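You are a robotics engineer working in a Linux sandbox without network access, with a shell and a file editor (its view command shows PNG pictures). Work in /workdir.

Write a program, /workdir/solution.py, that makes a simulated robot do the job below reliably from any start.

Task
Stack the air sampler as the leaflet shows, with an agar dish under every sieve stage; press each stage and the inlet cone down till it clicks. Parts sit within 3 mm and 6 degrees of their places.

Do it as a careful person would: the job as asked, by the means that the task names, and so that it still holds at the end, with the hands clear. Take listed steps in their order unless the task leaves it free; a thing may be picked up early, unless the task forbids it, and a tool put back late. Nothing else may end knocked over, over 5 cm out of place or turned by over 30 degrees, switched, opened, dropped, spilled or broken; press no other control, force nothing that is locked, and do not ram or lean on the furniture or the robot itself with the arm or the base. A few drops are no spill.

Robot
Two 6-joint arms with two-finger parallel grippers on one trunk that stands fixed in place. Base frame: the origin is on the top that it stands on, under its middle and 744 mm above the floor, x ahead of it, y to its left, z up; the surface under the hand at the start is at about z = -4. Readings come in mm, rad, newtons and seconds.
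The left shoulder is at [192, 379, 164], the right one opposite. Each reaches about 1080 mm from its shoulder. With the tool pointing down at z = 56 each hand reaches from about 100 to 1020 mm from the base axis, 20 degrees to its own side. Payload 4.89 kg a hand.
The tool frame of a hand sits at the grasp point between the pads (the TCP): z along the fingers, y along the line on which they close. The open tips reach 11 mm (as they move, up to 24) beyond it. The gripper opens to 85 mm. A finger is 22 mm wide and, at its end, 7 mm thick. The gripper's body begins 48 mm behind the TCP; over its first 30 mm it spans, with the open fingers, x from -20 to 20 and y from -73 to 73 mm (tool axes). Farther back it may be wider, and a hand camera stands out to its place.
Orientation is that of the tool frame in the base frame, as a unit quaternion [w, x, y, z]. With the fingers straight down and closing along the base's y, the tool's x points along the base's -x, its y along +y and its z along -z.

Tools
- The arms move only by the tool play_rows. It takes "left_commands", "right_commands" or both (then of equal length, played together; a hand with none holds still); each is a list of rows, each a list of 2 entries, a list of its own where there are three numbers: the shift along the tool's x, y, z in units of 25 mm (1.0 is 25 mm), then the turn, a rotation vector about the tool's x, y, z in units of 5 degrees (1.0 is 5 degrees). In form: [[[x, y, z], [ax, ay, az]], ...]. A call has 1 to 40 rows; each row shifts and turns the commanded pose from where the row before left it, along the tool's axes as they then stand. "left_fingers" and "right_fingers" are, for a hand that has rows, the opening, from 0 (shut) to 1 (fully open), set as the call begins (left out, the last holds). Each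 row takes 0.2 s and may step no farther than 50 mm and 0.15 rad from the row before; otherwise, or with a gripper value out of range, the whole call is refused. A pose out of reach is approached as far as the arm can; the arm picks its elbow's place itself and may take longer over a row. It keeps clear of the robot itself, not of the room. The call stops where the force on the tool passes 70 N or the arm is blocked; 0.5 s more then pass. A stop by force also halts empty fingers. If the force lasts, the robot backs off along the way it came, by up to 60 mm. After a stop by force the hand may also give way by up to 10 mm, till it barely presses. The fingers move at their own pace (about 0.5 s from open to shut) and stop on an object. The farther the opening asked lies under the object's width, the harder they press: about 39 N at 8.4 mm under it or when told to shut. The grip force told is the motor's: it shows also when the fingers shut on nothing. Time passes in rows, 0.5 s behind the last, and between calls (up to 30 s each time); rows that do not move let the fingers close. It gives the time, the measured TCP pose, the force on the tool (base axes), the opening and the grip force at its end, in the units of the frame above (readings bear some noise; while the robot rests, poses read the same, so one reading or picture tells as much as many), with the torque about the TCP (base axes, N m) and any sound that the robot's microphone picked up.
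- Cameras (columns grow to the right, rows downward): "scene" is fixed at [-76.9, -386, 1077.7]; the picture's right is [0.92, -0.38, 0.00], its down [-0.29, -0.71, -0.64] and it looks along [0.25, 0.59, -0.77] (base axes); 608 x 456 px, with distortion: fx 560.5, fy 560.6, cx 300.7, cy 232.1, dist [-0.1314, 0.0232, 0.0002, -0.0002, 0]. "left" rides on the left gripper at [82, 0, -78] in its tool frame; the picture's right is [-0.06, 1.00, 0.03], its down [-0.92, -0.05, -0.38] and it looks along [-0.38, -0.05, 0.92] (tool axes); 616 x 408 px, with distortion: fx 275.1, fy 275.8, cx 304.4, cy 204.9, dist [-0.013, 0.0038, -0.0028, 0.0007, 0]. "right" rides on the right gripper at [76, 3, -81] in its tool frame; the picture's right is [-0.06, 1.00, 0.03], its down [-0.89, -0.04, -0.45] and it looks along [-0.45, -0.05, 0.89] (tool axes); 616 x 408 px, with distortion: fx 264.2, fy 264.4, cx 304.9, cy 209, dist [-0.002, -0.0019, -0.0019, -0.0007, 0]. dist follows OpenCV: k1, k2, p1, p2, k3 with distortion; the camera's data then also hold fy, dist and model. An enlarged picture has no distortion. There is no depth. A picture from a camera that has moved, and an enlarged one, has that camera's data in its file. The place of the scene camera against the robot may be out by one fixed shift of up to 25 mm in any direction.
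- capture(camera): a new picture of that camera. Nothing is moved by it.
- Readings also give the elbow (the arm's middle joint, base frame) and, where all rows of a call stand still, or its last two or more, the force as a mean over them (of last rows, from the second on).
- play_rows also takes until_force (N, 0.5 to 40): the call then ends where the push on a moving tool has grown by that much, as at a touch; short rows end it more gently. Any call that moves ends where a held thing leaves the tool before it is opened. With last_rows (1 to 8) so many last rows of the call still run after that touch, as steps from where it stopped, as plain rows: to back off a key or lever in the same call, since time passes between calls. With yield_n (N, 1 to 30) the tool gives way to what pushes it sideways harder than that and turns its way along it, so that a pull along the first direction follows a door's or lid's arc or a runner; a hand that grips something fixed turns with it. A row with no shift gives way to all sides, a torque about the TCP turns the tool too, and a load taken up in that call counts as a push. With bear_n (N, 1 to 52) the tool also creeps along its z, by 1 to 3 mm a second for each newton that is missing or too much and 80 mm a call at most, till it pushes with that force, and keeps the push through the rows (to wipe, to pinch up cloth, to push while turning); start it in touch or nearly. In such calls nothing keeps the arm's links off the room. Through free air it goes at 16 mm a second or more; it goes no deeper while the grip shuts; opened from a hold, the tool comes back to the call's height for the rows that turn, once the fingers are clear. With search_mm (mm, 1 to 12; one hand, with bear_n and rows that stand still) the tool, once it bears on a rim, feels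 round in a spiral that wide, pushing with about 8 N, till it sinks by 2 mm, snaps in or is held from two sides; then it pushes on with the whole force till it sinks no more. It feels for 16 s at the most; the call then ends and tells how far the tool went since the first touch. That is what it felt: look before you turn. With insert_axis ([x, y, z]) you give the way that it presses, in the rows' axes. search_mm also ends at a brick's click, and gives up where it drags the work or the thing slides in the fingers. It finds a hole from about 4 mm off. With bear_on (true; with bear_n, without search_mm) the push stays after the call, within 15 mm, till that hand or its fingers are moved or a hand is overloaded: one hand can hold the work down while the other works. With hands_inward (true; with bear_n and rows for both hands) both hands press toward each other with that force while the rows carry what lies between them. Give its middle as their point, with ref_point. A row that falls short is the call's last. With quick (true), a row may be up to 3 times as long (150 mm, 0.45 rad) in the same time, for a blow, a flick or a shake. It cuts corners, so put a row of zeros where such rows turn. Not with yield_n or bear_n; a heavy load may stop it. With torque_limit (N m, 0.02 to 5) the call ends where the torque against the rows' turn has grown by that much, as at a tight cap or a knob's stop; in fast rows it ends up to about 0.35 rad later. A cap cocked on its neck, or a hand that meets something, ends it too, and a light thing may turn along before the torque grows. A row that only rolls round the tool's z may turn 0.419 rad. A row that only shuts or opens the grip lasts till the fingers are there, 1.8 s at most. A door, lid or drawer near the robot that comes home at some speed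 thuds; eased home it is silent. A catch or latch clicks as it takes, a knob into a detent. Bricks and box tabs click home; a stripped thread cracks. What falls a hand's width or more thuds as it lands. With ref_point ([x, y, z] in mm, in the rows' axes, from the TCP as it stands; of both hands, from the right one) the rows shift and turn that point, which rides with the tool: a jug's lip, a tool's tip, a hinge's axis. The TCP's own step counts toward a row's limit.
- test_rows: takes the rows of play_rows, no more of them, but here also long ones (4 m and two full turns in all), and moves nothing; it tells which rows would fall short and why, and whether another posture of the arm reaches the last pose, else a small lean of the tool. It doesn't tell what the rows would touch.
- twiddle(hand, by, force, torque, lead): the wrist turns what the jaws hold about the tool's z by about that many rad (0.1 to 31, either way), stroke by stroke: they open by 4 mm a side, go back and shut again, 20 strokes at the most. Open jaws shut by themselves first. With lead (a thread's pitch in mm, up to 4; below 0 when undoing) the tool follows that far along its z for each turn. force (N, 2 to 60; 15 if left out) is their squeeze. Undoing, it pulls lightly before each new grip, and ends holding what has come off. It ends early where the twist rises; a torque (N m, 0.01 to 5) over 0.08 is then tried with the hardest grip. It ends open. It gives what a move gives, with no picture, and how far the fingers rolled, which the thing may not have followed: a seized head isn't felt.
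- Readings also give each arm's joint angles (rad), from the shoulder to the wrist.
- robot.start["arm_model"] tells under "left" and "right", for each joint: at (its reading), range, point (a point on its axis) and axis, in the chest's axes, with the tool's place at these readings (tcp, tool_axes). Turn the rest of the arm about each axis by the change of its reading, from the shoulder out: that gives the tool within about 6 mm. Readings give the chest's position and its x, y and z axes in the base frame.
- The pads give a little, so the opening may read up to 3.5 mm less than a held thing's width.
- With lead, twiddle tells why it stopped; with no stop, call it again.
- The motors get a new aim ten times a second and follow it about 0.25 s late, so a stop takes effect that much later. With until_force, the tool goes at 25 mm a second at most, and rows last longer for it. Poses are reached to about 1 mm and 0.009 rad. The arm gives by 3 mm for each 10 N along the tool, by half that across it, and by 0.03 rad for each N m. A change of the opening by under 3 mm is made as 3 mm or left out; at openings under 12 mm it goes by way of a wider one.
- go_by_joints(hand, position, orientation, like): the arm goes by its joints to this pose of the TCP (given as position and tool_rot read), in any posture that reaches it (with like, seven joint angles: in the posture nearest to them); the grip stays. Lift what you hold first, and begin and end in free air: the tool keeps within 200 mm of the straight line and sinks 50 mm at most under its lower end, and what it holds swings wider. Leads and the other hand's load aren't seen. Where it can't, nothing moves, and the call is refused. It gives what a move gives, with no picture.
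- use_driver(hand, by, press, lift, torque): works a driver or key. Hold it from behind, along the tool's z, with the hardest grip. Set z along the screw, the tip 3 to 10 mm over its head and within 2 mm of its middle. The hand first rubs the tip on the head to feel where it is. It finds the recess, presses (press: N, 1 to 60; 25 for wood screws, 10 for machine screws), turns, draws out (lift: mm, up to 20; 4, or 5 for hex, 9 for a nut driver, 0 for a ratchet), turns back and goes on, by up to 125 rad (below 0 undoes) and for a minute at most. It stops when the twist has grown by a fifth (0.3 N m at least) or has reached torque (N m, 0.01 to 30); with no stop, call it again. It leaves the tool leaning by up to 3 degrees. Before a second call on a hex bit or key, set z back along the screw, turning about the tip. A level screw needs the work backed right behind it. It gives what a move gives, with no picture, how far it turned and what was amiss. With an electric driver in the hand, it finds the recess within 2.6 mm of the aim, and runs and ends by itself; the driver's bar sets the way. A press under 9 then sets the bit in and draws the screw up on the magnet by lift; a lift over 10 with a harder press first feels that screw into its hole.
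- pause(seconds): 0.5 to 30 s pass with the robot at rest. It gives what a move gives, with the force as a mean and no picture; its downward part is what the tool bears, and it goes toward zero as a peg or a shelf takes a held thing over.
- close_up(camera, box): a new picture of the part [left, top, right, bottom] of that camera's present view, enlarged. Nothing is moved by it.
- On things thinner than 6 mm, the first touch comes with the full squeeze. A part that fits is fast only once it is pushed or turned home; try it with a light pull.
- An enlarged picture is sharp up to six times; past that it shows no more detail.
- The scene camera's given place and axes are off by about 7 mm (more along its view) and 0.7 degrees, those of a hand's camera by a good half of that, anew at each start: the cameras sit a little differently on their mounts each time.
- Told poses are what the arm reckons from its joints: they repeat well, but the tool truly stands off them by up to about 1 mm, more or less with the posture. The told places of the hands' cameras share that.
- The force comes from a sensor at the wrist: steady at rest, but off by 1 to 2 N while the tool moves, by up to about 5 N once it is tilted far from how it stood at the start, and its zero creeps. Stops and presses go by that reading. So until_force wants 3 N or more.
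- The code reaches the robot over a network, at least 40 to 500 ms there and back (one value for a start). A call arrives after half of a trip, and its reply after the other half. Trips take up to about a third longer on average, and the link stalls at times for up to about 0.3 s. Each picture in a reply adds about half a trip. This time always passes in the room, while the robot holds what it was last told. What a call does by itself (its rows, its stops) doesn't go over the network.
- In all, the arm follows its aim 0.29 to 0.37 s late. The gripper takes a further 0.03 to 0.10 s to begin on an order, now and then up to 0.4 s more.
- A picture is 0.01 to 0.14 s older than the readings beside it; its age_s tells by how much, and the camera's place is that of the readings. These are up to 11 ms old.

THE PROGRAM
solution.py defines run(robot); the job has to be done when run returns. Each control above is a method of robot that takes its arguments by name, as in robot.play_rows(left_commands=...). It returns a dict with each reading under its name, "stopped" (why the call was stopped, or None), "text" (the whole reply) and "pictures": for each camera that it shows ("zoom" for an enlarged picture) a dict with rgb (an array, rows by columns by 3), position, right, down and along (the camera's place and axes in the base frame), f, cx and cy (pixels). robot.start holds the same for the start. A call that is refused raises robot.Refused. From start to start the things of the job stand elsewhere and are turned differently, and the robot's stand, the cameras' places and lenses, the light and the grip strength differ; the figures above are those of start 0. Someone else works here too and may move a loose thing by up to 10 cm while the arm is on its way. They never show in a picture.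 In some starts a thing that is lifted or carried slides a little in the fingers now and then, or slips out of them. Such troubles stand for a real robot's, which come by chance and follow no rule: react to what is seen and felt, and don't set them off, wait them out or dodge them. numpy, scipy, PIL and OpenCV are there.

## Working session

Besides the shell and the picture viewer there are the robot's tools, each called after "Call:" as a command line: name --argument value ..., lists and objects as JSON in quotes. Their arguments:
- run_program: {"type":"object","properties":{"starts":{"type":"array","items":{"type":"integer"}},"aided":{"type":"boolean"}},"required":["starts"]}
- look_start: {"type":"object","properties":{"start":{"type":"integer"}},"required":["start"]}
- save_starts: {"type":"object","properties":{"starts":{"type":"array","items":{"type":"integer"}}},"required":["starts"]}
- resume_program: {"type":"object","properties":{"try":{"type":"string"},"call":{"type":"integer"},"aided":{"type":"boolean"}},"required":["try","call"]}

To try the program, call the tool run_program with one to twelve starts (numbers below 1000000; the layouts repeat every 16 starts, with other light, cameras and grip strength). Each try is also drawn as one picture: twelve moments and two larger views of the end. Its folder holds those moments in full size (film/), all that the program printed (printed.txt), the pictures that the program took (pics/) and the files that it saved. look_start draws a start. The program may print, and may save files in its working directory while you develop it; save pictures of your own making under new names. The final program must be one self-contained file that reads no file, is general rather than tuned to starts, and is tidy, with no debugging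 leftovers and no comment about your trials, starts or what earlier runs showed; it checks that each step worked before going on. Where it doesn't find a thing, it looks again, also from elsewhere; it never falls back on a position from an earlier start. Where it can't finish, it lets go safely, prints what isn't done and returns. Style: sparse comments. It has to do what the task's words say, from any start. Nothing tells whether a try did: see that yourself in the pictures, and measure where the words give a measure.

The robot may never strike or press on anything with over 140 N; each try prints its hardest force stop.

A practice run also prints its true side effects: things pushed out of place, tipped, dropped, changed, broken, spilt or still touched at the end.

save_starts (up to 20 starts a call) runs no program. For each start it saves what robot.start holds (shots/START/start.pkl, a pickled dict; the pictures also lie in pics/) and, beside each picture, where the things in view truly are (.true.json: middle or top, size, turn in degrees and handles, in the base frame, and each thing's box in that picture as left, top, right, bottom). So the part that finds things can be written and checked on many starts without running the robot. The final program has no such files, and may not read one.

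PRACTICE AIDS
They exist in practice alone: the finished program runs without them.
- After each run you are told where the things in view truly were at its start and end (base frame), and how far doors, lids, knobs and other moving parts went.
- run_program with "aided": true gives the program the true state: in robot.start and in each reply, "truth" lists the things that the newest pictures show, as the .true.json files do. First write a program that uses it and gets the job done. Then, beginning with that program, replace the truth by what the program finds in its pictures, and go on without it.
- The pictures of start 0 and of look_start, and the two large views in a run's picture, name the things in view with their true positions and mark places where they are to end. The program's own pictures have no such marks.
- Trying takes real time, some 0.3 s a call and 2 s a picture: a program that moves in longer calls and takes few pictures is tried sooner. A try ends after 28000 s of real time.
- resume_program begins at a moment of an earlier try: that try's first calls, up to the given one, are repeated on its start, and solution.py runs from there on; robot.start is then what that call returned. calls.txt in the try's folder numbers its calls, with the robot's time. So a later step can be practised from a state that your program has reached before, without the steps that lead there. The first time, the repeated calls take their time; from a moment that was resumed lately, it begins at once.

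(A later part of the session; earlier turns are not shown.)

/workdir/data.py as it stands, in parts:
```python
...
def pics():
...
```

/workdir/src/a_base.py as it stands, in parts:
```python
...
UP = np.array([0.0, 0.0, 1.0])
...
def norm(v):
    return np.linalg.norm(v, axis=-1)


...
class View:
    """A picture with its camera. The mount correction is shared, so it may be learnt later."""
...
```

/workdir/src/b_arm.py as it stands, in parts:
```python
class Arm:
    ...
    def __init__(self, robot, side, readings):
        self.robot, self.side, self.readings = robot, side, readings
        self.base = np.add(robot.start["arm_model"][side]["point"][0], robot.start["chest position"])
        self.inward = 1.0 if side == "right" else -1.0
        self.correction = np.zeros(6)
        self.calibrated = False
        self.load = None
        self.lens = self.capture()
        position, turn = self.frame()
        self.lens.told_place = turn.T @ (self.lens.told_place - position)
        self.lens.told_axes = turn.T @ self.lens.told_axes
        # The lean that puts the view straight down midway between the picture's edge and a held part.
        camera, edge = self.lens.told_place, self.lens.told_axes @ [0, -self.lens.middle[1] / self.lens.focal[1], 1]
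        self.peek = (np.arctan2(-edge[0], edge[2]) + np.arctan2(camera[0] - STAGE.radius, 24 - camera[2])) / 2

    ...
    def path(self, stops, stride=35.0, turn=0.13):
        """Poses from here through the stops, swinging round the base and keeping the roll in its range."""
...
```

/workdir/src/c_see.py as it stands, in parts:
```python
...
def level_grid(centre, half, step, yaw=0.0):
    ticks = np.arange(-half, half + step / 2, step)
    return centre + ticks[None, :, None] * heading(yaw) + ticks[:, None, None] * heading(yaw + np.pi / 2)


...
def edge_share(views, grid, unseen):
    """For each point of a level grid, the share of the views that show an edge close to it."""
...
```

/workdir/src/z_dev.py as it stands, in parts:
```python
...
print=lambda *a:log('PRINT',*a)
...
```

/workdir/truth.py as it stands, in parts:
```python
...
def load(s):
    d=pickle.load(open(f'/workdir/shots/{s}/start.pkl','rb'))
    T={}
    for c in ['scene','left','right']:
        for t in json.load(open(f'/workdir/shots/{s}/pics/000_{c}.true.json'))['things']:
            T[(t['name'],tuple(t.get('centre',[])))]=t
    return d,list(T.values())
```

```bash
cd /workdir && grep CHANGED runs/038_start5/dev.txt | cut -c1-120 | head -12; for s in 0 5; do f=runs/038_start$s/dev.txt; grep -B7 -A3 "^!! play" $f | cut -c1-190; echo; done; f=runs/038_start0/dev.txt; grep -v NOROUTE $f | grep -E "^(PRINT|STOOD)" | cut -c1-70 | tail -8;  grep "left the tool" $f | grep -v "PRINT\|^!!\|feel_rim" | cut -c1-120
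```

```text
CHANGED [[410.0, 204.0], [726.0, 590.0], [624.0, 692.0], [712.0, 480.0], [728.0, 764.0]]
CHANGED [[388.0, 202.0], [630.0, 174.0], [64.0, 536.0], [708.0, 562.0], [714.0, 604.0]]
CHANGED [[368.0, 200.0], [324.0, 198.0], [630.0, 176.0], [708.0, 562.0], [64.0, 538.0]]
CHANGED [[412.0, 204.0], [332.0, 198.0], [628.0, 176.0], [710.0, 604.0], [80.0, 404.0]]
CHANGED [[410.0, 204.0], [332.0, 198.0], [626.0, 176.0], [716.0, 378.0], [712.0, 560.0]]
CHANGED [[626.0, 174.0], [590.0, 142.0], [318.0, 196.0], [402.0, 204.0], [240.0, 188.0]]
CHANGED [[626.0, 178.0], [372.0, 200.0], [716.0, 322.0], [706.0, 242.0], [70.0, 402.0]]
CHANGED [[626.0, 176.0], [406.0, 204.0], [232.0, 188.0], [72.0, 408.0], [764.0, 142.0]]
CHANGED [[402.0, 204.0], [628.0, 174.0], [242.0, 190.0], [710.0, 560.0], [720.0, 234.0]]
CHANGED [[412.0, 204.0], [628.0, 174.0], [712.0, 560.0], [730.0, 766.0], [720.0, 234.0]]
CHANGED [[410.0, 204.0], [628.0, 174.0], [714.0, 560.0], [730.0, 764.0], [720.0, 234.0]]
CHANGED [[406.0, 204.0], [628.0, 174.0], [712.0, 560.0], [72.0, 412.0], [730.0, 764.0]]
  364 l fingers<grip<lift 2  [ 67.1  812.9   35.5    1.84   1.1 ] F [-0.9  0.2  0.8] w 54.2 30.6  
  366 l feel<grip<lift 5 {'until_force': 4} [ 67.1  812.8   43.5    1.84   1.1 ] F [-0.8  0.2  0.5] w 54.2 30.7  
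  367 l move<rise<lift 3  [ 66.9  813.4   77.6    1.84   1.1 ] F [-0.6  0.6  0. ] w 54.2 30.4  
HOLD [-14.1   -0.    17.47]
  371 l move<go<stand 13  [ 72.3  792.8   84.9    1.84  -0.47] F [-0.6 -0.7  0. ] w 54.2 30.0  
  377 l feel<stand 29 {'until_force': 4} [ 72.3  793.2   37.6    1.84  -0.47] F [-0.2 -0.6  0.3] w 54.2 30.6  
  378 l fingers<stand 2  [ 72.3  793.2   37.6    1.84  -0.47] F [-0.5 -0.6  0.8] w 69.4 0.1  
!! play a pose is out of reach
!! play a pose is out of reach
STANDFAIL a pose is out of reach
  381 l move<rise<let_go 4  [ 72.4  792.8   82.1    1.84  -0.47] F [-0.4 -0.7  0. ] w 69.4 0.0  
  384 l move<try_go<overlook 13  [356.7  809.8  379.5    0.98   0.15] F [-0.6 -0.1  0.6] w 69.4 0.1  
--
  NOREACH l route<try_go<<genexpr><seek_on_side 3 [834.45 561.24 380.     1.59   0.11] row 5 (row 5: joint 3 at its end (1 is at the shoulder); short by 8.0 mm and 0.0 rad; no clear posture 
  NOREACH l route<try_go<<genexpr><seek_on_side 3 [834.45 561.24 380.     1.59   0.11] row 5 (row 5: joint 3 at its end (1 is at the shoulder); short by 8.0 mm and 0.0 rad; no clear posture 
  NOREACH l route<try_go<<genexpr><seek_on_side 1 [834.45 561.24 380.     1.59   0.11] row 2 (row 2: joint 3 at its end (1 is at the shoulder); short by 21.0 mm and 0.035 rad; no clear postu
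  NOREACH l route<try_go<<genexpr><seek_on_side 3 [834.45 561.24 380.     1.59   0.11] row 5 (row 5: joint 3 at its end (1 is at the shoulder); short by 8.0 mm and 0.0 rad; no clear posture 
  NOREACH l route<try_go<<genexpr><seek_on_side 3 [834.45 561.24 380.     1.59   0.11] row 5 (row 5: joint 3 at its end (1 is at the shoulder); short by 8.0 mm and 0.0 rad; no clear posture 
NOROUTE try_go<<genexpr><seek_on_side [790.1  676.9  376.8    1.74   0.1 ] [834.45 561.24 380.     1.59   0.11]
  NOREACH l route<try_go<<genexpr><seek_on_side 1 [846.26 414.97 380.    -1.41   0.11] row 2, 3, 4, 5, 6, 7, 8 (row 2: joint 3 at its end (1 is at the shoulder); short by 34.0 mm and 0.401 r
!! play a pose is out of reach
!! play a pose is out of reach
!! add_next a pose is out of reach
PRINT Trouble: a pose is out of reach.
  465 l move<try_go<overlook 22  [363.6  796.4  382.3    0.96   0.14] F [-1.3  0.   0.7] w 69.4 0.1  

  358 l fingers<grip<lift 2  [ 76.4  812.4   21.1    1.84   1.1 ] F [-1.9  0.6  1.5] w 58.4 39.6  
  360 l feel<grip<lift 5 {'until_force': 4} [ 76.4  812.4   28.3    1.84   1.09] F [-1.8  0.5  0.2] w 58.4 40.2  
  362 l move<rise<lift 3  [ 76.4  811.9   63.2    1.84   1.1 ] F [-1.6  0.6  0.4] w 58.4 40.7  
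HOLD [-14.54  -0.    17.68]
  365 l move<go<stand 13  [ 82.   791.4   70.3    1.83  -0.47] F [ 0.5  1.6 -0.7] w 58.4 40.9  
  372 l feel<stand 30 {'until_force': 4} [ 81.9  791.    42.5    1.83  -0.47] F [ 0.5  1.4 -0.8] w 58.4 40.6  
  373 l fingers<stand 2  [ 81.9  791.    42.4    1.83  -0.47] F [ 0.5  1.3 -0.1] w 73.6 0.1  
!! play a pose is out of reach
!! play a pose is out of reach
STANDFAIL a pose is out of reach
  376 l move<rise<let_go 4  [ 81.8  791.2   86.8    1.83  -0.47] F [ 0.8  1.3 -0.2] w 73.6 0.0  
  380 l move<try_go<overlook 13  [352.   748.6  379.7    0.91   0.14] F [-0.5 -0.1  0.2] w 73.6 0.1  

PRINT Trouble: stopped in row 3 (left hand): the held thing left the t
PRINT Trouble: stopped in row 3 (left hand): the held thing left the t
PRINT Trouble: a dish lay upside down.
STOOD dish
PRINT Trouble: a dish lay on its side.
PRINT Trouble: a dish lay upside down.
PRINT Trouble: stopped in row 5 (left hand): the held thing left the t
PRINT The sampler is stacked.
  680 l move<rise<lift 3  [ 61.8  810.7   61.5    1.83   1.1 ] F [-0.6  0.8  1.5] w 46.0 0.0 stopped in row 3 (left hand
  719 l move<rise<lift 3  [ 65.5  799.    63.1    2.62  -0.01] F [-0.9 -0.1  0.6] w 46.0 0.0 stopped in row 3 (left hand
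  760 l move<go<carry 3  [ 74.2 706.2  63.5   2.1  -0. ] F [-1.1  0.1  0.6] w 46.8 0.1 stopped in row 3 (left hand): the
  1048 l move<rise<lift 3  [ 81.6  716.    62.5    2.62  -0.01] F [-1.2  0.8  0.5] w 46.4 0.0 stopped in row 3 (left han
  1108 l move<rise<lift 3  [436.7  560.6   62.5    1.31  -0.  ] F [-1.3  0.2  0.8] w 46.8 0.0 stopped in row 3 (left han
  1910 l move<carry<find_seat 7  [297.9  680.9   67.2    1.19   0.04] F [-1.5  1.3  1. ] w 46.8 0.0 stopped in row 5 (le
  1994 l move<go<carry 1  [539.2  154.5   63.5   -0.27   0.01] F [-1.5  1.1  1. ] w 47.2 0.1 stopped in row 1 (left hand
STANDFAIL stopped in row 1 (left hand): the held thing left the tool; the commanded pose is now the measured one
```

```bash
cd /workdir && cat vp.py | head -20; grep -n "^BOARD\|^CHANGED" runs/038_start5/dev.txt | head -4 | cut -c1-100; cat > t_ch.py <<'E'
import pickle,numpy as np,cv2,sys
import importlib.util,os
os.system('cat src/a_base.py src/b_arm.py src/c_see.py src/d_job.py > /tmp/sol.py'); sys.path.insert(0,'/tmp')
from sol import *
f=open('runs/038_start5/pics.pkl','rb');P=[]
try:
    while 1: P.append(pickle.load(f))
except EOFError: pass
def V(i):
    v=View.__new__(View);v.__dict__=dict(P[i][1]);v.rgb=cv2.imdecode(v.rgb,1).astype(np.float32);return v
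wide=[i for i,p in enumerate(P) if p[0].startswith('wide') and 'overlook' in p[0]]
firstz=next(i for i,p in enumerate(P) if 'calibrate' in p[0])
first=[V(i) for i in wide if i<firstz][-16:]
cor={}
for i in wide[::-1]: cor.setdefault(tuple(P[i][1]['focal']),P[i][1]['correction'])
for v in first: v.correction=cor[tuple(v.focal)]
sides=[i for i,p in enumerate(P) if p[0].startswith('seek_on_side') and not P[i-1][0].startswith('seek_on_side')]
pump=np.array([355,443,-3.])
grid=level_grid(pump+2*UP,520,2.0);F=edge_share(first,grid,1)
for s in sides[:3]:
    L=edge_share([V(i) for i in wide if i<s][-16:] if 0 else [V(i) for i in [i for i in wide if i<s][-16:]],grid,0)
    ch=ndimage.gaussian_filter(np.maximum(L-F,0)**2,19.5/4)*(1-norm(grid-pump)/800);c=ch.copy()
    c[c<ndimage.maximum_filter(c,35)]=0
    o=np.argsort(-c,None)[:60];g=grid.reshape(-1,3)[o]
    print(s,[(k,round(float(c.flat[o[k]]/c.max()),2)) for k in range(60) if norm(g[k,:2]-[133,113])<35])
cv2.imwrite('v/a.png',np.hstack([F*255,L*255,ch/ch.max()*255]))
E
python3 t_ch.py
```

```text
import pickle,sys,cv2
from tile import tile
from lp import *
L=lp(sys.argv[1])
ii=[]
for a in sys.argv[4:]:
    ii+=[int(a)] if a.lstrip('-').isdigit() else [i for i,l in enumerate(L) if l[0].startswith(a)]
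ims=[]
for i in ii:
    im=rgb(L[i][1])[:,:,::-1].copy();cv2.putText(im,f'{i} {L[i][0][:22]}',(2,24),0,.9,(0,255,255),2);ims.append(im)
tile(ims,int(sys.argv[2]),'v/a.png',float(sys.argv[3]))
35:BOARD (array([590.05, 430.47, 134.98]), 245.0, 453.0)
38:BOARD (array([604.65, 435.31, 156.89]), 289.0, 463.0)
920:CHANGED [[410.0, 204.0], [726.0, 590.0], [624.0, 692.0], [712.0, 480.0], [728.0, 764.0]]
996:CHANGED [[388.0, 202.0], [630.0, 174.0], [64.0, 536.0], [708.0, 562.0], [714.0, 604.0]]
138 []
158 []
178 [][ WARN:0@4.291] global loadsave.cpp:1063 imwrite_ Unsupported depth image for selected encoder is fallbacked to CV_8U.
```

View /workdir/v/a.png

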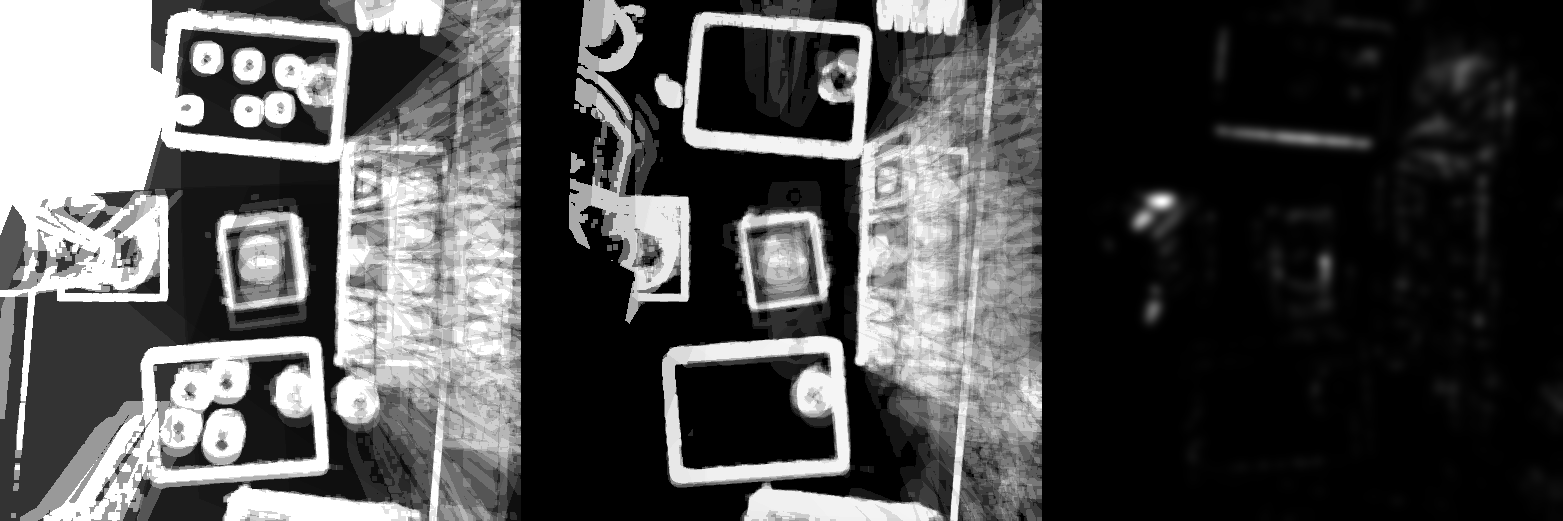

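```bash
cd /workdir && cat mk.sh && wc -l src/*.py && cat src/d_job.py
```

```text
cd /workdir; cat src/a_base.py src/b_arm.py src/c_see.py src/d_job.py > solution.py
for x in "$@"; do cat src/z_$x.py >> solution.py; done
python3 -c "import solution" && wc -l solution.py; rm -f dev.txt pics.pkl
  137 src/a_base.py
   40 src/arm0.py
  208 src/b_arm.py
  269 src/c_see.py
  700 src/d_job.py
   23 src/x_pairs.py
   33 src/x_reach.py
   66 src/z_dev.py
   11 src/z_drop.py
   15 src/z_edge.py
   10 src/z_flip.py
   22 src/z_map.py
    8 src/z_stuck.py
 1542 total


class Bench:
    """What is known of the bench, and how to look and move about in it."""

    def __init__(self, robot):
        readings = dict(robot.start)
        self.arms = [Arm(robot, side, readings) for side in ("left", "right")]
        self.cloud = self.scenery = np.empty((0, 3))
        self.snags = np.empty((0, 3))
        self.loose, self.stack = [], []
        self.first_views, self.last_views = [], deque(maxlen=16)
        self.builder = None
        self.scale = 1.0
        self.turns = cycle((-1.2, 0.5, -0.5, 1.2, 0.0))

    def nearest_arms(self, point):
        return sorted(self.arms, key=lambda arm: arm.distance(point))

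    def other(self, arm):
        return next(each for each in self.arms if each is not arm)

    def obstacles(self, without=None):
        points = [self.scenery, [-1000 * UP]]
        for thing in self.loose + self.stack:
            if thing is not without and all(thing is not arm.load for arm in self.arms):
                kind = thing.kind
                shoulder = PITCH if kind is CONE else kind.height - RECESS
                rings = [(r, shoulder) for r in np.arange(kind.radius, 15, -14)] + [(kind.rim, kind.height)]
                points += [polar_grid(thing.foot + self.scale * z * UP, [self.scale * r], 36)[0] for r, z in rings]
        return cKDTree(np.concatenate(points))

    @staticmethod
    def gaps(arm, path, obstacles, opening=None):
        centres, radii = arm.spheres(np.array(path), opening or arm.width)
        over_trays = np.where(radii > 20, centres[..., 2] - 12, np.inf)
        return np.minimum(obstacles.query(centres, distance_upper_bound=120)[0], over_trays) - radii

    def route(self, arm, goal):
        """Stops of the lowest clear way to a pose, or None."""
        obstacles = self.obstacles()
        at_ends = self.gaps(arm, [arm.tool, goal], obstacles).min(0)
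        heights = np.arange(min(arm.tool[2], goal[2]) + 20, HIGH + 60, 50)
        ways = [[goal]] + [arm.detour(goal, z, radius) for z in heights for radius in (0, 340)]
        for margin, stops in product((15, 4), ways):
            clear = self.gaps(arm, arm.path(stops, 10, 0.1), obstacles) >= np.minimum(margin, at_ends - 4)
            if clear.all() and arm.reaches(stops):
                return stops
        return None

    def go(self, arm, goal):
        stops = self.route(arm, goal)
        if not stops:
            raise Retry("there is no clear way")
        arm.move(*stops)

    def try_go(self, arm, goal, margin=10.0):
        stops = self.gaps(arm, [goal], self.obstacles()).min() > margin and self.route(arm, goal)
        if stops:
            arm.move(*stops)
        return bool(stops)

    def make_room(self, arm):
        other = self.other(arm)
        for swing in (1.0, 0.5, 0.0) if self.stack else (0.0,):
            if norm((other.tool - other.rest(swing))[:3]) < 20 or self.try_go(other, other.rest(swing)):
                return

    def overlook(self, point, turn):
        """Two views, side by side, from high above a point; None if no arm gets there."""
        for arm in self.nearest_arms(point):
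            self.make_room(arm)
            lean = np.interp(arm.distance(point), [120, 250], [0.42, 0.15])
            for swing, twist in product((0, 0.35, -0.35, 0.7), (turn, 0, -turn) if turn else (0,)):
                bearing = arm.bearing(point) + arm.inward * swing
                post = arm.base + np.clip(arm.distance(point), 290, 650) * heading(bearing)
                middle = arm.camera_over(at_height(pose(post, bearing + arm.inward * twist, lean), HIGH))
                pair = [self.wide_view(arm) for y in (-28, 28) if self.try_go(arm, shifted(middle, [0, y, 0]), 25)]
                if len(pair) == 2:
                    return pair
        return None

    def wide_view(self, arm):
        view = arm.capture()
        for each in self.arms:
            centres, radii = each.spheres(each.tool[None], each.width)
            view.robot_spheres += zip(centres[0], radii)
        self.last_views.append(view)
        return view

    def add_relief(self, pair):
        if pair:
            points = relief(pair)
            self.cloud = np.r_[self.cloud, points[np.minimum(*(arm.distance(points) for arm in self.arms)) > 120]]

    def map_scenery(self, things):
        """Take in the leaflet, and whatever else stands round the pump and its parts."""
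        pump = things[0].foot
        self.add_relief(self.overlook(pump, -1.5))
        leaflet = whole_board(self.cloud, pump)
        if len(leaflet):
            self.add_relief(self.overlook(0.8 * leaflet.mean(0) + 0.2 * pump, 0.0))
            leaflet = whole_board(self.cloud, pump)
        rest = self.cloud[cKDTree(leaflet).query(self.cloud)[0] > 20]
        for thing in things:
            rest = rest[norm((rest - thing.foot)[:, :2]) > thing.kind.radius + 18]
        solid = cKDTree(rest).query_ball_point(rest, 40, return_length=True) >= 30
        self.scenery = np.r_[leaflet, rest[solid]]

    def search(self, wanted, first, then=(), levels=(0.0,), plausible=lambda thing: True):
        """Look at the first places, then at others, till the wanted number of each kind is clearly seen."""
        around = [arm.base + reach * heading(arm.inward * swing) for arm in self.nearest_arms(first[0])
                  for reach, swing in ((140, 0), (380, 0.9), (380, -0.9), (600, 0))]
        places, checked, seen, best = [*first, *then, *around], [], [], []
        for look in range(len(places) + 10):
            pumps = [thing.foot for thing in self.stack + best if thing.kind is PUMP and thing.sure]
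            if pumps and look >= len(first):
                places = [place for place in places if norm((place - pumps[0])[:2]) < 520]
            leads = [thing for thing in best if not thing.sure and look >= len(first)]
            leads = [thing for thing in leads if norm(thing.foot - leads[0].foot) < 250]
            if look >= len(first) and not leads and (len(best) == sum(wanted.values()) or not places):
                break
            point = np.mean([thing.foot for thing in leads], 0) if leads else places.pop(0)
            pair = self.overlook(point, 0.0 if look < len(first) else next(self.turns))
            checked += [lead for lead in leads if len(leads) == 1 or all(view.shows(lead.foot) for view in pair or ())]
            seen = [thing for thing in seen if thing not in checked]
            if not self.stack:
                self.add_relief(pair)
            for thing in (t for kind in wanted for level in levels if pair for t in spot_twice(pair, kind, level)):
                second_look = any(norm((thing.foot - lead.foot)[:2]) < 30 for lead in checked)
                thing.sure = thing.score > 0.72 and (thing.sure or second_look)
                if plausible(thing) and (thing.sure or not second_look):
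                    seen.append(thing)
            seen = distinct(seen)
            best = [thing for kind, count in wanted.items() for thing in [t for t in seen if t.kind is kind][:count]]
        return [thing for thing in best if thing.score > 0.72]

    def changed_places(self, radius, count=5):
        """Where the bench shows most of about this size that was not there at first and is no known part."""
        pump = self.stack[0].foot
        grid = level_grid(pump + TRAY / 2 * UP, 520, 2.0)
        change = edge_share(self.last_views, grid, 0) - edge_share(self.first_views, grid, 1)
        change = ndimage.gaussian_filter(np.maximum(change, 0) ** 2, radius / 4) * (1 - norm(grid - pump) / 800)
        change[cKDTree(self.obstacles().data[:, :2]).query(grid[..., :2])[0] < 15] = 0
        change[change < ndimage.maximum_filter(change, 35)] = 0
        return grid.reshape(-1, 3)[np.argsort(-change, None)[:count]]

    def bare_place(self, part, suitable):
        """A free, flat and suitable place near a part and the pump, well within the builder's reach."""
        pump = self.stack[0].foot
        middle = np.r_[(part.foot + pump)[:2] / 2, pump[2]]
        grid = level_grid(middle, 300, 2.0)
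        bare = np.zeros(grid.shape[:2], bool)
        apart = cKDTree(self.obstacles(part).data[:, :2]).query(grid[..., :2])[0]
        reach = self.builder.distance(grid)
        untried = (reach > 285) & (reach < 800) & (apart < 170)
        for turn in (0.0, next(self.turns)):
            for view in self.overlook(middle, turn) or ():
                bare |= bare_table(view, grid, abs(norm(grid - pump) - 1.2 * PUMP.radius) < 15)
            room = 2.0 * ndimage.distance_transform_edt(np.pad(bare, 1))[1:-1, 1:-1]
            spare = np.minimum(room - 4, apart - 22) - part.kind.radius
            cost = norm(grid - middle) - 12 * np.minimum(spare, 12)
            cost -= 2 * sum(np.minimum(arm.distance(grid), 300) for arm in self.arms)
            while (free := untried & (spare >= 0)).any():
                place = grid[free][cost[free].argmin()]
                if suitable(place):
                    return place
                untried &= norm(grid - place) > 40
        raise Retry("there is no free place")

    def width(self, part):
        return 2 * self.scale * part.kind.radius

    def grasp_pose(self, part, foot, yaw, tilt):
        tips = foot + max(GRIP_HEIGHT, 2.5 + 11 * abs(np.sin(tilt))) * UP - 9 * np.sin(tilt) * heading(yaw)
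        return shifted(pose(tips, yaw, tilt), [0, 0, -tip_reach(self.width(part))])

    def approach(self, arm, part, foot, tilts=(0.0,), yaws=COMPASS, swing=0.0):
        """Poses to look at and to grip a part standing at `foot`; None if the arm has none.

        With `swing`, there is also room to change the hand's lean by that much.
        """
        obstacles, options = self.obstacles(part), []
        opening = self.width(part) + PLAY
        snags = cKDTree(self.snags[norm(self.snags - foot) < 80, :2])
        for tilt, yaw in product(tilts, yaws):
            grasp = self.grasp_pose(part, foot, yaw, tilt)
            hover = arm.above(grasp, part.kind.height + 25)
            look = arm.camera_over(leaning(hover, tilt + swing / 2))
            stops = [look, hover, grasp, self.grasp_pose(part, foot, yaw, tilt + swing)]
            sweep = np.concatenate([np.linspace(a, b, 7) for a, b in zip(stops, stops[1:])])
            gaps = self.gaps(arm, sweep, obstacles, opening).min(0)
            roll = abs(arm.roll(sweep)).max()
            if roll < 2.8 and gaps.min() > (6 if swing else -3):
                tight = np.r_[20 - gaps, 20 - arm.gaps_to(self.other(arm), sweep, opening),
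                              25 - arm.own_gap(sweep, opening), 14 - snags.query(fingertips(grasp, opening)[:, :2])[0]]
                options.append((norm(np.maximum(0, tight)) + 3 * roll + 40 * abs(tilt), stops))
        for _, (look, hover, *lowest) in sorted(options, key=lambda option: option[0]):
            nearer = [arm.outward(raised(tool, -5), -5) for tool in lowest]
            probes = [hover, *nearer, arm.above(nearer[0], LIFT)]
            if any(arm.reaches(way + probes) for way in ([look], arm.detour(look, 250, 340))):
                return Poses(look, lowest[0])
        return None

    def measure(self, arm, thing, slack=14.0):
        """Where the foot of a thing under the camera is; one that looks too large stands on something."""
        kind, face = thing.kind, self.scale * thing.kind.face * UP
        view = arm.zoom(thing.foot + face, 38 + slack)
        centre, size = trace(view, kind, thing.foot + face, slack)
        thing.hue = appraise(view, kind, centre)[1]
        thing.upturned = upside_down(view, kind, centre, size / self.scale)
        by_size = view.place + (centre - view.place) * self.scale / size
        return (by_size if by_size[2] > centre[2] + 8 and not thing.upturned else centre) - face, view

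    def calibrate(self, arm, thing, height_doubt):
        """Learn how the hand's camera sits from views of one thing; return the thing's relative size."""
        self.make_room(arm)
        guess, sights = thing.foot + self.scale * thing.kind.face * UP, []
        aside = 55 if thing.kind is PUMP else 0
        for turn, height, shift in ((0, 170, -aside), (0, 170, aside), (-2.2, 120, 0), (-1.1, 70, 0),
                                    (0, 70, 0), (1.1, 70, 0), (2.0, 120, 0)):
            yaw = arm.bearing(guess) + arm.inward * turn
            tool = arm.camera_over(pose(guess + height * UP + shift * heading(yaw + np.pi / 2), yaw))
            if self.try_go(arm, tool):
                view = arm.zoom(guess, 50)
                centre, size = trace(view, thing.kind, guess, 22)
                sights.append((view, (centre - view.place) @ view.axes / size))
        if len(sights) < 4:
            raise Retry("too few views to calibrate the camera")

        def misses(p):
            arm.correction[:] = p[:6]
            across = [np.cross(p[6:] - view.place, unit(view.axes @ ray)) for view, ray in sights]
            sizes = np.array([norm(p[6:] - view.place) / norm(ray) for view, ray in sights])
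            return np.r_[np.ravel(across) / 0.2, (sizes - sizes.mean()) / 0.004,
                         p[:3] / [2.5, 2.5, 6], p[3:6] / 0.007, (p[8] - guess[2]) / height_doubt]

        fit = least_squares(misses, np.r_[np.zeros(6), guess], x_scale="jac").x
        if abs(misses(fit)).max() > 10:
            arm.correction[:] = 0
            raise Retry("the calibration views disagree")
        arm.calibrated = True
        size = np.median([norm(fit[6:] - view.place) / norm(ray) for view, ray in sights])
        thing.foot = fit[6:] - size * thing.kind.face * UP
        return size


class Job(Bench):
    def __init__(self, robot):
        super().__init__(robot)
        self.steps = [step for colour in HUES for step in ((DISH, "dish"), (STAGE, colour))] + [(CONE, "cone")]
        self.hues = dict(HUES)
        self.rim_height = None
        self.last_grasp = None
        self.sizes, self.tried = [], []
        self.unsure = False
        self.stack_lost = False

    @property
    def to_do(self):
        return self.steps[max(0, len(self.stack) - 1):]

    def run(self):
        self.persist(self.prepare, 3)
        while self.to_do:
            self.persist(self.add_next, 12)

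    def persist(self, step, attempts):
        for _ in range(attempts):
            try:
                for arm in self.arms:
                    self.let_go(arm)
                return step()
            except Retry as trouble:
                print(f"Trouble: {trouble}.")
                self.unsure = True
< truncated lines 295-405 >
...()
        if self.unsure or all(part.name != name for part in self.loose):
            self.find_parts(kind)
        choice = [part for part in self.loose if part.name == name]
        choice.sort(key=lambda part: (not self.on_stack(part), self.tries(part), abs(arm.distance(part.foot) - 400)))
        if not choice:
            self.seek_on_side(kind)
            raise Retry(f"no {name} is to be seen")
        self.make_room(arm)
        part = choice[0]
        if not (self.on_stack(part) and self.finish(part)):
            part, poses = self.choose(choice)
            grasp = self.take_aim(arm, part, poses)
            if part.upturned:
                self.turn_over(part)
                raise Retry(f"a {kind.name} lay upside down")
            closest = hue_gap(part.hue, list(self.hues.values())).min()
            if kind is STAGE and hue_gap(part.hue, self.hues[name]) > closest + 7:
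                raise Retry(f"this stage is not the {name} one")
            self.put_on(part, self.pick(arm, part, grasp))
            if not self.finish(part):
                raise Retry(f"the {kind.name} is not home")
            self.tried.pop()
        self.loose.remove(part)
        self.stack.append(part)

    def choose(self, parts):
        """One of the parts, and the builder's poses for it. One that it cannot take from above is moved first."""
        for part in parts:
            poses = (self.tries(part) < 2 or self.on_stack(part)) and self.approach(self.builder, part, part.foot)
            if poses:
                return part, poses
        return parts[0], self.relocate(parts[0])

    def enlist(self, arm):
        """Calibrate an arm's camera on a part that is near it, unless that has been done."""
        if not arm.calibrated:
            marks = [thing for thing in (*self.loose, self.stack[-1]) if thing.kind is not CONE]
            self.calibrate(arm, replace(min(marks, key=lambda mark: abs(arm.distance(mark.foot) - 400))), 1.5)

    def relocate(self, part, **manner):
        """Move a part, by either arm, to where the builder can take it in this manner; return its poses there."""
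        place = self.bare_place(part, lambda place: self.approach(self.builder, part, place, **manner))
        arm, here, there = self.plan_transfer(part, place)
        self.enlist(arm)
        self.pick(arm, part, self.take_aim(arm, part, here))
        self.set_down(arm, there.grasp)
        self.tried.pop()
        part.foot = place
        self.make_room(self.builder)
        poses = self.approach(self.builder, part, place, **manner)
        if not poses:
            raise Retry(f"the {part.name} is still out of reach")
        return poses

    def plan_transfer(self, part, place):
        """An arm, and its poses of equal lean at a part and at its new place."""
        for arm in self.nearest_arms(part.foot):
            self.make_room(arm)
            tilts = [0.0, 0.3, -0.3, 0.55, -0.5, 0.8]
            while here := self.approach(arm, part, part.foot, tilts):
                if there := self.approach(arm, part, place, [here.grasp[4]]):
                    return arm, here, there
                tilts.remove(here.grasp[4])
        self.tried.append(part.foot)
        raise Retry(f"the {part.name} is out of reach")

    def turn_over(self, part):
        """Right a part in two quarter turns about the fingers' closing line; in between it stands on its edge."""
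        arm, width = self.builder, self.width(part)

        def quarter_turn(hold):
            middle = shifted(arm.tool, hold)
            self.go(arm, shifted(leaning(middle, FULL_LEAN - np.pi / 2), -hold))
            arm.feel(at_height(arm.tool, part.foot[2] + 12))
            arm.fingers(width + 7)
            arm.load = None
            return shifted(arm.tool, hold)

        poses = self.relocate(part, tilts=[FULL_LEAN], swing=-np.pi / 2)
        first_hold = self.pick(arm, part, self.take_aim(arm, part, poses))
        on_edge = quarter_turn(first_hold + self.scale * part.kind.height / 2 * UP @ axes(arm.tool))
        second_hold = np.array([0, 0, tip_reach(width) - 8])
        arm.move(shifted(leaning(on_edge, FULL_LEAN), -second_hold))
        self.grip(arm, part)
        arm.move(raised(arm.tool, 18), stride=12)
        quarter_turn(second_hold)
        arm.fingers(width + PLAY)
        self.tried.pop()

    def seek_on_side(self, kind):
        """Look closely where the bench has changed; a part that lies on its side there is laid flat."""
        sightings = []
        for arm, (rank, place) in product(self.arms, enumerate(self.changed_places(kind.radius))):
            guess = place + self.scale * kind.radius * UP
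            looks = [arm.camera_over(pose([*place[:2], HIGH], arm.bearing(place) + turn)) for turn in (0, 1.5, -1.5)]
            self.make_room(arm)
            if arm.distance(place) < 780 and any(self.try_go(arm, look, 25) for look in looks):
                score, middle, yaw = side_outline(arm.zoom(guess, 75), kind, guess, self.scale)
                score += 0.12 * (rank == 0)
                if score > 0.55 and all(norm((middle - part.foot)[:2]) > 25 for part in self.loose):
                    sightings.append((score + 0.1 * arm.calibrated, arm, Thing(kind, middle - 18 * UP), yaw))
        for _, arm, part, yaw in sorted(sightings, key=lambda sighting: -sighting[0]):
            manner = ([-0.5], [yaw]) if kind is CONE else ([0.0, -0.3, 0.3], [yaw, yaw + np.pi])
            self.make_room(arm)
            if poses := self.approach(arm, part, part.foot, *manner):
                self.lay_flat(arm, part, poses.grasp)
                raise Retry(f"a {kind.name} lay on its side")

    def lay_flat(self, arm, part, grasp):
        place = self.bare_place(part, lambda place: self.approach(arm, part, place, [FULL_LEAN]))
        self.make_room(arm)
        arm.fingers(self.width(part) + PLAY)
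        self.go(arm, raised(grasp, 60))
        there = self.approach(arm, part, place, [FULL_LEAN])
        if not there:
            raise Retry("the free place is out of reach")
        self.straddle(arm, part, grasp, 16)
        self.lift(arm, part, 4.0)
        self.set_down(arm, there.grasp)

    def pick(self, arm, part, grasp):
        """Take a part and lift it; return where its foot is in the tool's frame."""
        kind, awry = part.kind, self.tries(part) > 2
        self.snags = np.r_[self.snags, fingertips(grasp, arm.width)]
        if not awry and not part.upturned:
            face = part.foot + self.scale * kind.face * UP
            roundest(arm.zoom(face, 40), kind, face, 6)
        self.straddle(arm, part, grasp, 0.55 * min(kind.height, STAGE.height) + 5 * awry)
        grasp = self.lift(arm, part, 8.0 if awry else 1.8)
        self.snags = self.snags[norm(self.snags - part.foot) > 80]
        return (part.foot - grasp[:3]) @ axes(grasp) * [1, 0, 1]

    def lift(self, arm, part, excess):
        grasp = self.grip(arm, part, excess)
        if not arm.rise(grasp[2] + LIFT - arm.tool[2]):
            raise Retry(f"there is no room to lift the {part.kind.name}")
        return grasp

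    def grip(self, arm, part, excess=8.0):
        """Close the fingers on a part and try it with a light pull; return the pose in which they closed."""
        width = self.width(part)
        arm.fingers(width - (5 if part.kind is DISH else 9))
        grasp = arm.tool
        if not arm.grips(width, excess):
            arm.fingers(width + PLAY)
            raise Retry(f"the {part.kind.name} is not gripped squarely")
        if arm.feel(arm.above(grasp, 8)):
            if self.on_stack(part) and arm.grips(width):
                self.shift_stack(part.foot)
            arm.fingers(width + PLAY)
            raise Retry(f"the {part.kind.name} does not come up freely")
        if not self.on_stack(part):
            self.last_grasp = grasp
        arm.load = part
        return grasp

    def take_aim(self, arm, part, poses):
        """See just where a part is and what lies round it, and come down over it; return the pose to grip it."""
        self.tried.append(part.foot)
        arm.fingers(self.width(part) + PLAY)
        self.go(arm, poses.look)
        part.foot, view = self.measure(arm, part)
        edges = straight_edges(view, part.foot + 10 * UP, self.scale * part.kind.radius)
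        if len(edges) and abs(poses.grasp[4]) < 1:
            self.snags = np.r_[self.snags, edges]
            poses = self.approach(arm, part, part.foot, [poses.grasp[4]]) or poses
        grasp = self.grasp_pose(part, part.foot, *poses.grasp[3:])
        self.go(arm, arm.above(grasp, arm.tool[2] - grasp[2]))
        arm.move(arm.above(grasp, part.kind.height), stride=15)
        return grasp

    def straddle(self, arm, part, grasp, highest):
        """Lower the open fingers round a part; where they touch what it stands on, learn the height of its foot."""
        touched = arm.feel(grasp if self.on_stack(part) else raised(grasp, -15))
        above = fingertips(arm.tool, arm.width)[:, 2].min() - part.foot[2]
        if touched and above > highest:
            raise Retry("something is in the fingers' way")
        if touched and above < 1.5:
            part.foot[2] += above
            grasp = raised(grasp, above)
        growth = tip_reach(self.width(part)) - tip_reach(arm.width)
        arm.move(at_height(grasp, max(grasp[2], arm.tool[2] + touched * (growth + 0.5))))

    def carry(self, arm, goal):
        """Take the held part to a pose, keeping it low over the bench as far as that way is clear."""
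        low = arm.path([at_height(goal, arm.tool[2])], 10, 0.1)
        clear = np.append(self.gaps(arm, low, self.obstacles()).min(1) > 8, False).argmin()
        if clear > 6 and arm.reaches([low[clear - 4]]):
            arm.move(low[clear - 4])
        self.go(arm, goal)

    def release(self, arm, grasp):
        arm.feel(raised(grasp, -4))
        arm.fingers(self.width(arm.load) + PLAY)
        arm.load = None

    def set_down(self, arm, grasp):
        height = arm.load.kind.height
        self.carry(arm, arm.above(grasp, LIFT))
        self.release(arm, grasp)
        arm.move(arm.above(arm.tool, height + 25), stride=15)

    def find_seat(self, part):
        """Go to the stack, and see where the foot of the next part belongs."""
        top = self.stack[-1]
        self.carry(self.builder, self.stack_poses(part).look)
        self.stack_lost = True
        foot, view = self.measure(self.builder, top)
        self.stack_lost = False
        self.shift_stack(self.rim_round(view, foot) if top.kind is DISH else foot)
        return np.r_[top.foot[:2], self.rim_height - self.scale * RECESS]

    def rim_round(self, view, dish):
        return centre_rings(view, np.r_[dish[:2], self.rim_height], 22.5 * self.scale, 30.5 * self.scale)

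    def put_on(self, part, hold):
        """Lower the held part into its seat; it is in when it has sunk to the seat's depth."""
        arm, width = self.builder, self.width(part)
        foot = self.find_seat(part)
        goal = shifted(pose(foot, arm.tool[3]), -hold)
        leeway = 1.2 if part.kind is DISH else 2.5

        def lower(x, y):
            aim = shifted(goal, [x, y, 0])
            arm.settle(raised(aim, 12))
            touched = arm.feel(raised(aim, -4))
            if not arm.grips(width):
                raise Retry(f"the {part.kind.name} slipped from the fingers")
            return touched

        arm.move(at_height(goal, arm.tool[2]), stride=20)
        for attempt, shift in enumerate(((0, 0), (0, 0), (2, 0), (-2, 0), (4, 0), (-4, 0))):
            if attempt == 1 and lower(0, 4):
                # The part may have slid in the fingers: its height on the rim tells by how much.
                goal[2] = arm.tool[2] - self.scale * RECESS
                arm.move(raised(arm.tool, 6))
            if not lower(*shift):
                break
            if arm.tool[2] > goal[2] + leeway:
                arm.play([STILL] * 7, bear_n=4, yield_n=1)
            if arm.tool[2] < goal[2] + leeway:
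                part.foot = foot
                self.sizes.append((arm.width + PAD_GIVE) / (2 * part.kind.radius))
                self.scale = np.median(self.sizes)
                arm.fingers(width + PLAY)
                arm.load = None
                return arm.move(raised(arm.tool, part.kind.height + 12), stride=12)
            arm.move(raised(arm.tool, 8))
        arm.move(raised(goal, 35), stride=12)
        raise Retry(f"the {part.kind.name} does not go into its seat")

    def finish(self, part):
        """Look at a part on top of the stack, press it unless it is a dish, and tell whether it is home."""
        self.go(self.builder, self.stack_poses(part).look)
        part.foot, view = self.measure(self.builder, part)
        if norm((part.foot - self.stack[-1].foot)[:2]) > 3:
            return False
        part.foot[2] = self.rim_height - self.scale * RECESS
        if part.kind is DISH:
            return norm((part.foot - self.rim_round(view, part.foot))[:2]) < 1.7
        return self.press(part)

    def rim_pose(self, thing, yaw):
        """The pose in which both fingertips rest on the thing's top rim."""
        return pose(thing.foot + (self.scale * thing.kind.height + tip_reach(self.rim_opening(thing))) * UP, yaw)

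    def rim_opening(self, thing):
        return 2 * self.scale * thing.kind.rim - 7

    def feel_rim(self, on_rim, doubt=9.0):
        arm = self.builder
        arm.settle(raised(on_rim, doubt))
        if not arm.feel(raised(on_rim, -doubt)):
            raise Retry("the rim is not felt")
        return arm.tool[2] - tip_reach(arm.width)

    def press(self, part):
        arm = self.builder
        on_rim = self.rim_pose(part, arm.tool[3])
        home = part.foot[2] + self.scale * part.kind.height
        arm.fingers(self.rim_opening(part))
        arm.move(at_height(on_rim, arm.tool[2]))
        height, clicked = self.feel_rim(on_rim, 14), False
        if height < home + 3.5:
            for force in (25, 38, 52):
                clicked = "snap" in str(arm.play([STILL] * 6, bear_n=force).get("heard"))
                if clicked:
                    break
            height = self.feel_rim(on_rim)
        arm.move(raised(on_rim, 30), stride=15)
        if height > home + (2.0 if clicked else 0.5):
            return False
        self.rim_height = height
        part.foot[2] += height - home
        return True

    def withdraw(self):
        for arm in self.arms:
            try:
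                self.let_go(arm)
                self.try_go(arm, at_height(arm.tool, HIGH))
            except Retry as trouble:
                print(f"The {arm.side} hand could not withdraw: {trouble}.")


def run(robot):
    job = Job(robot)
    try:
        job.run()
        print("The sampler is stacked.")
    except (GiveUp, robot.Refused) as reason:
        print(f"Stopped, as {reason}. Not stacked: {', '.join(name for _, name in job.to_do)}.")
    job.withdraw()
```

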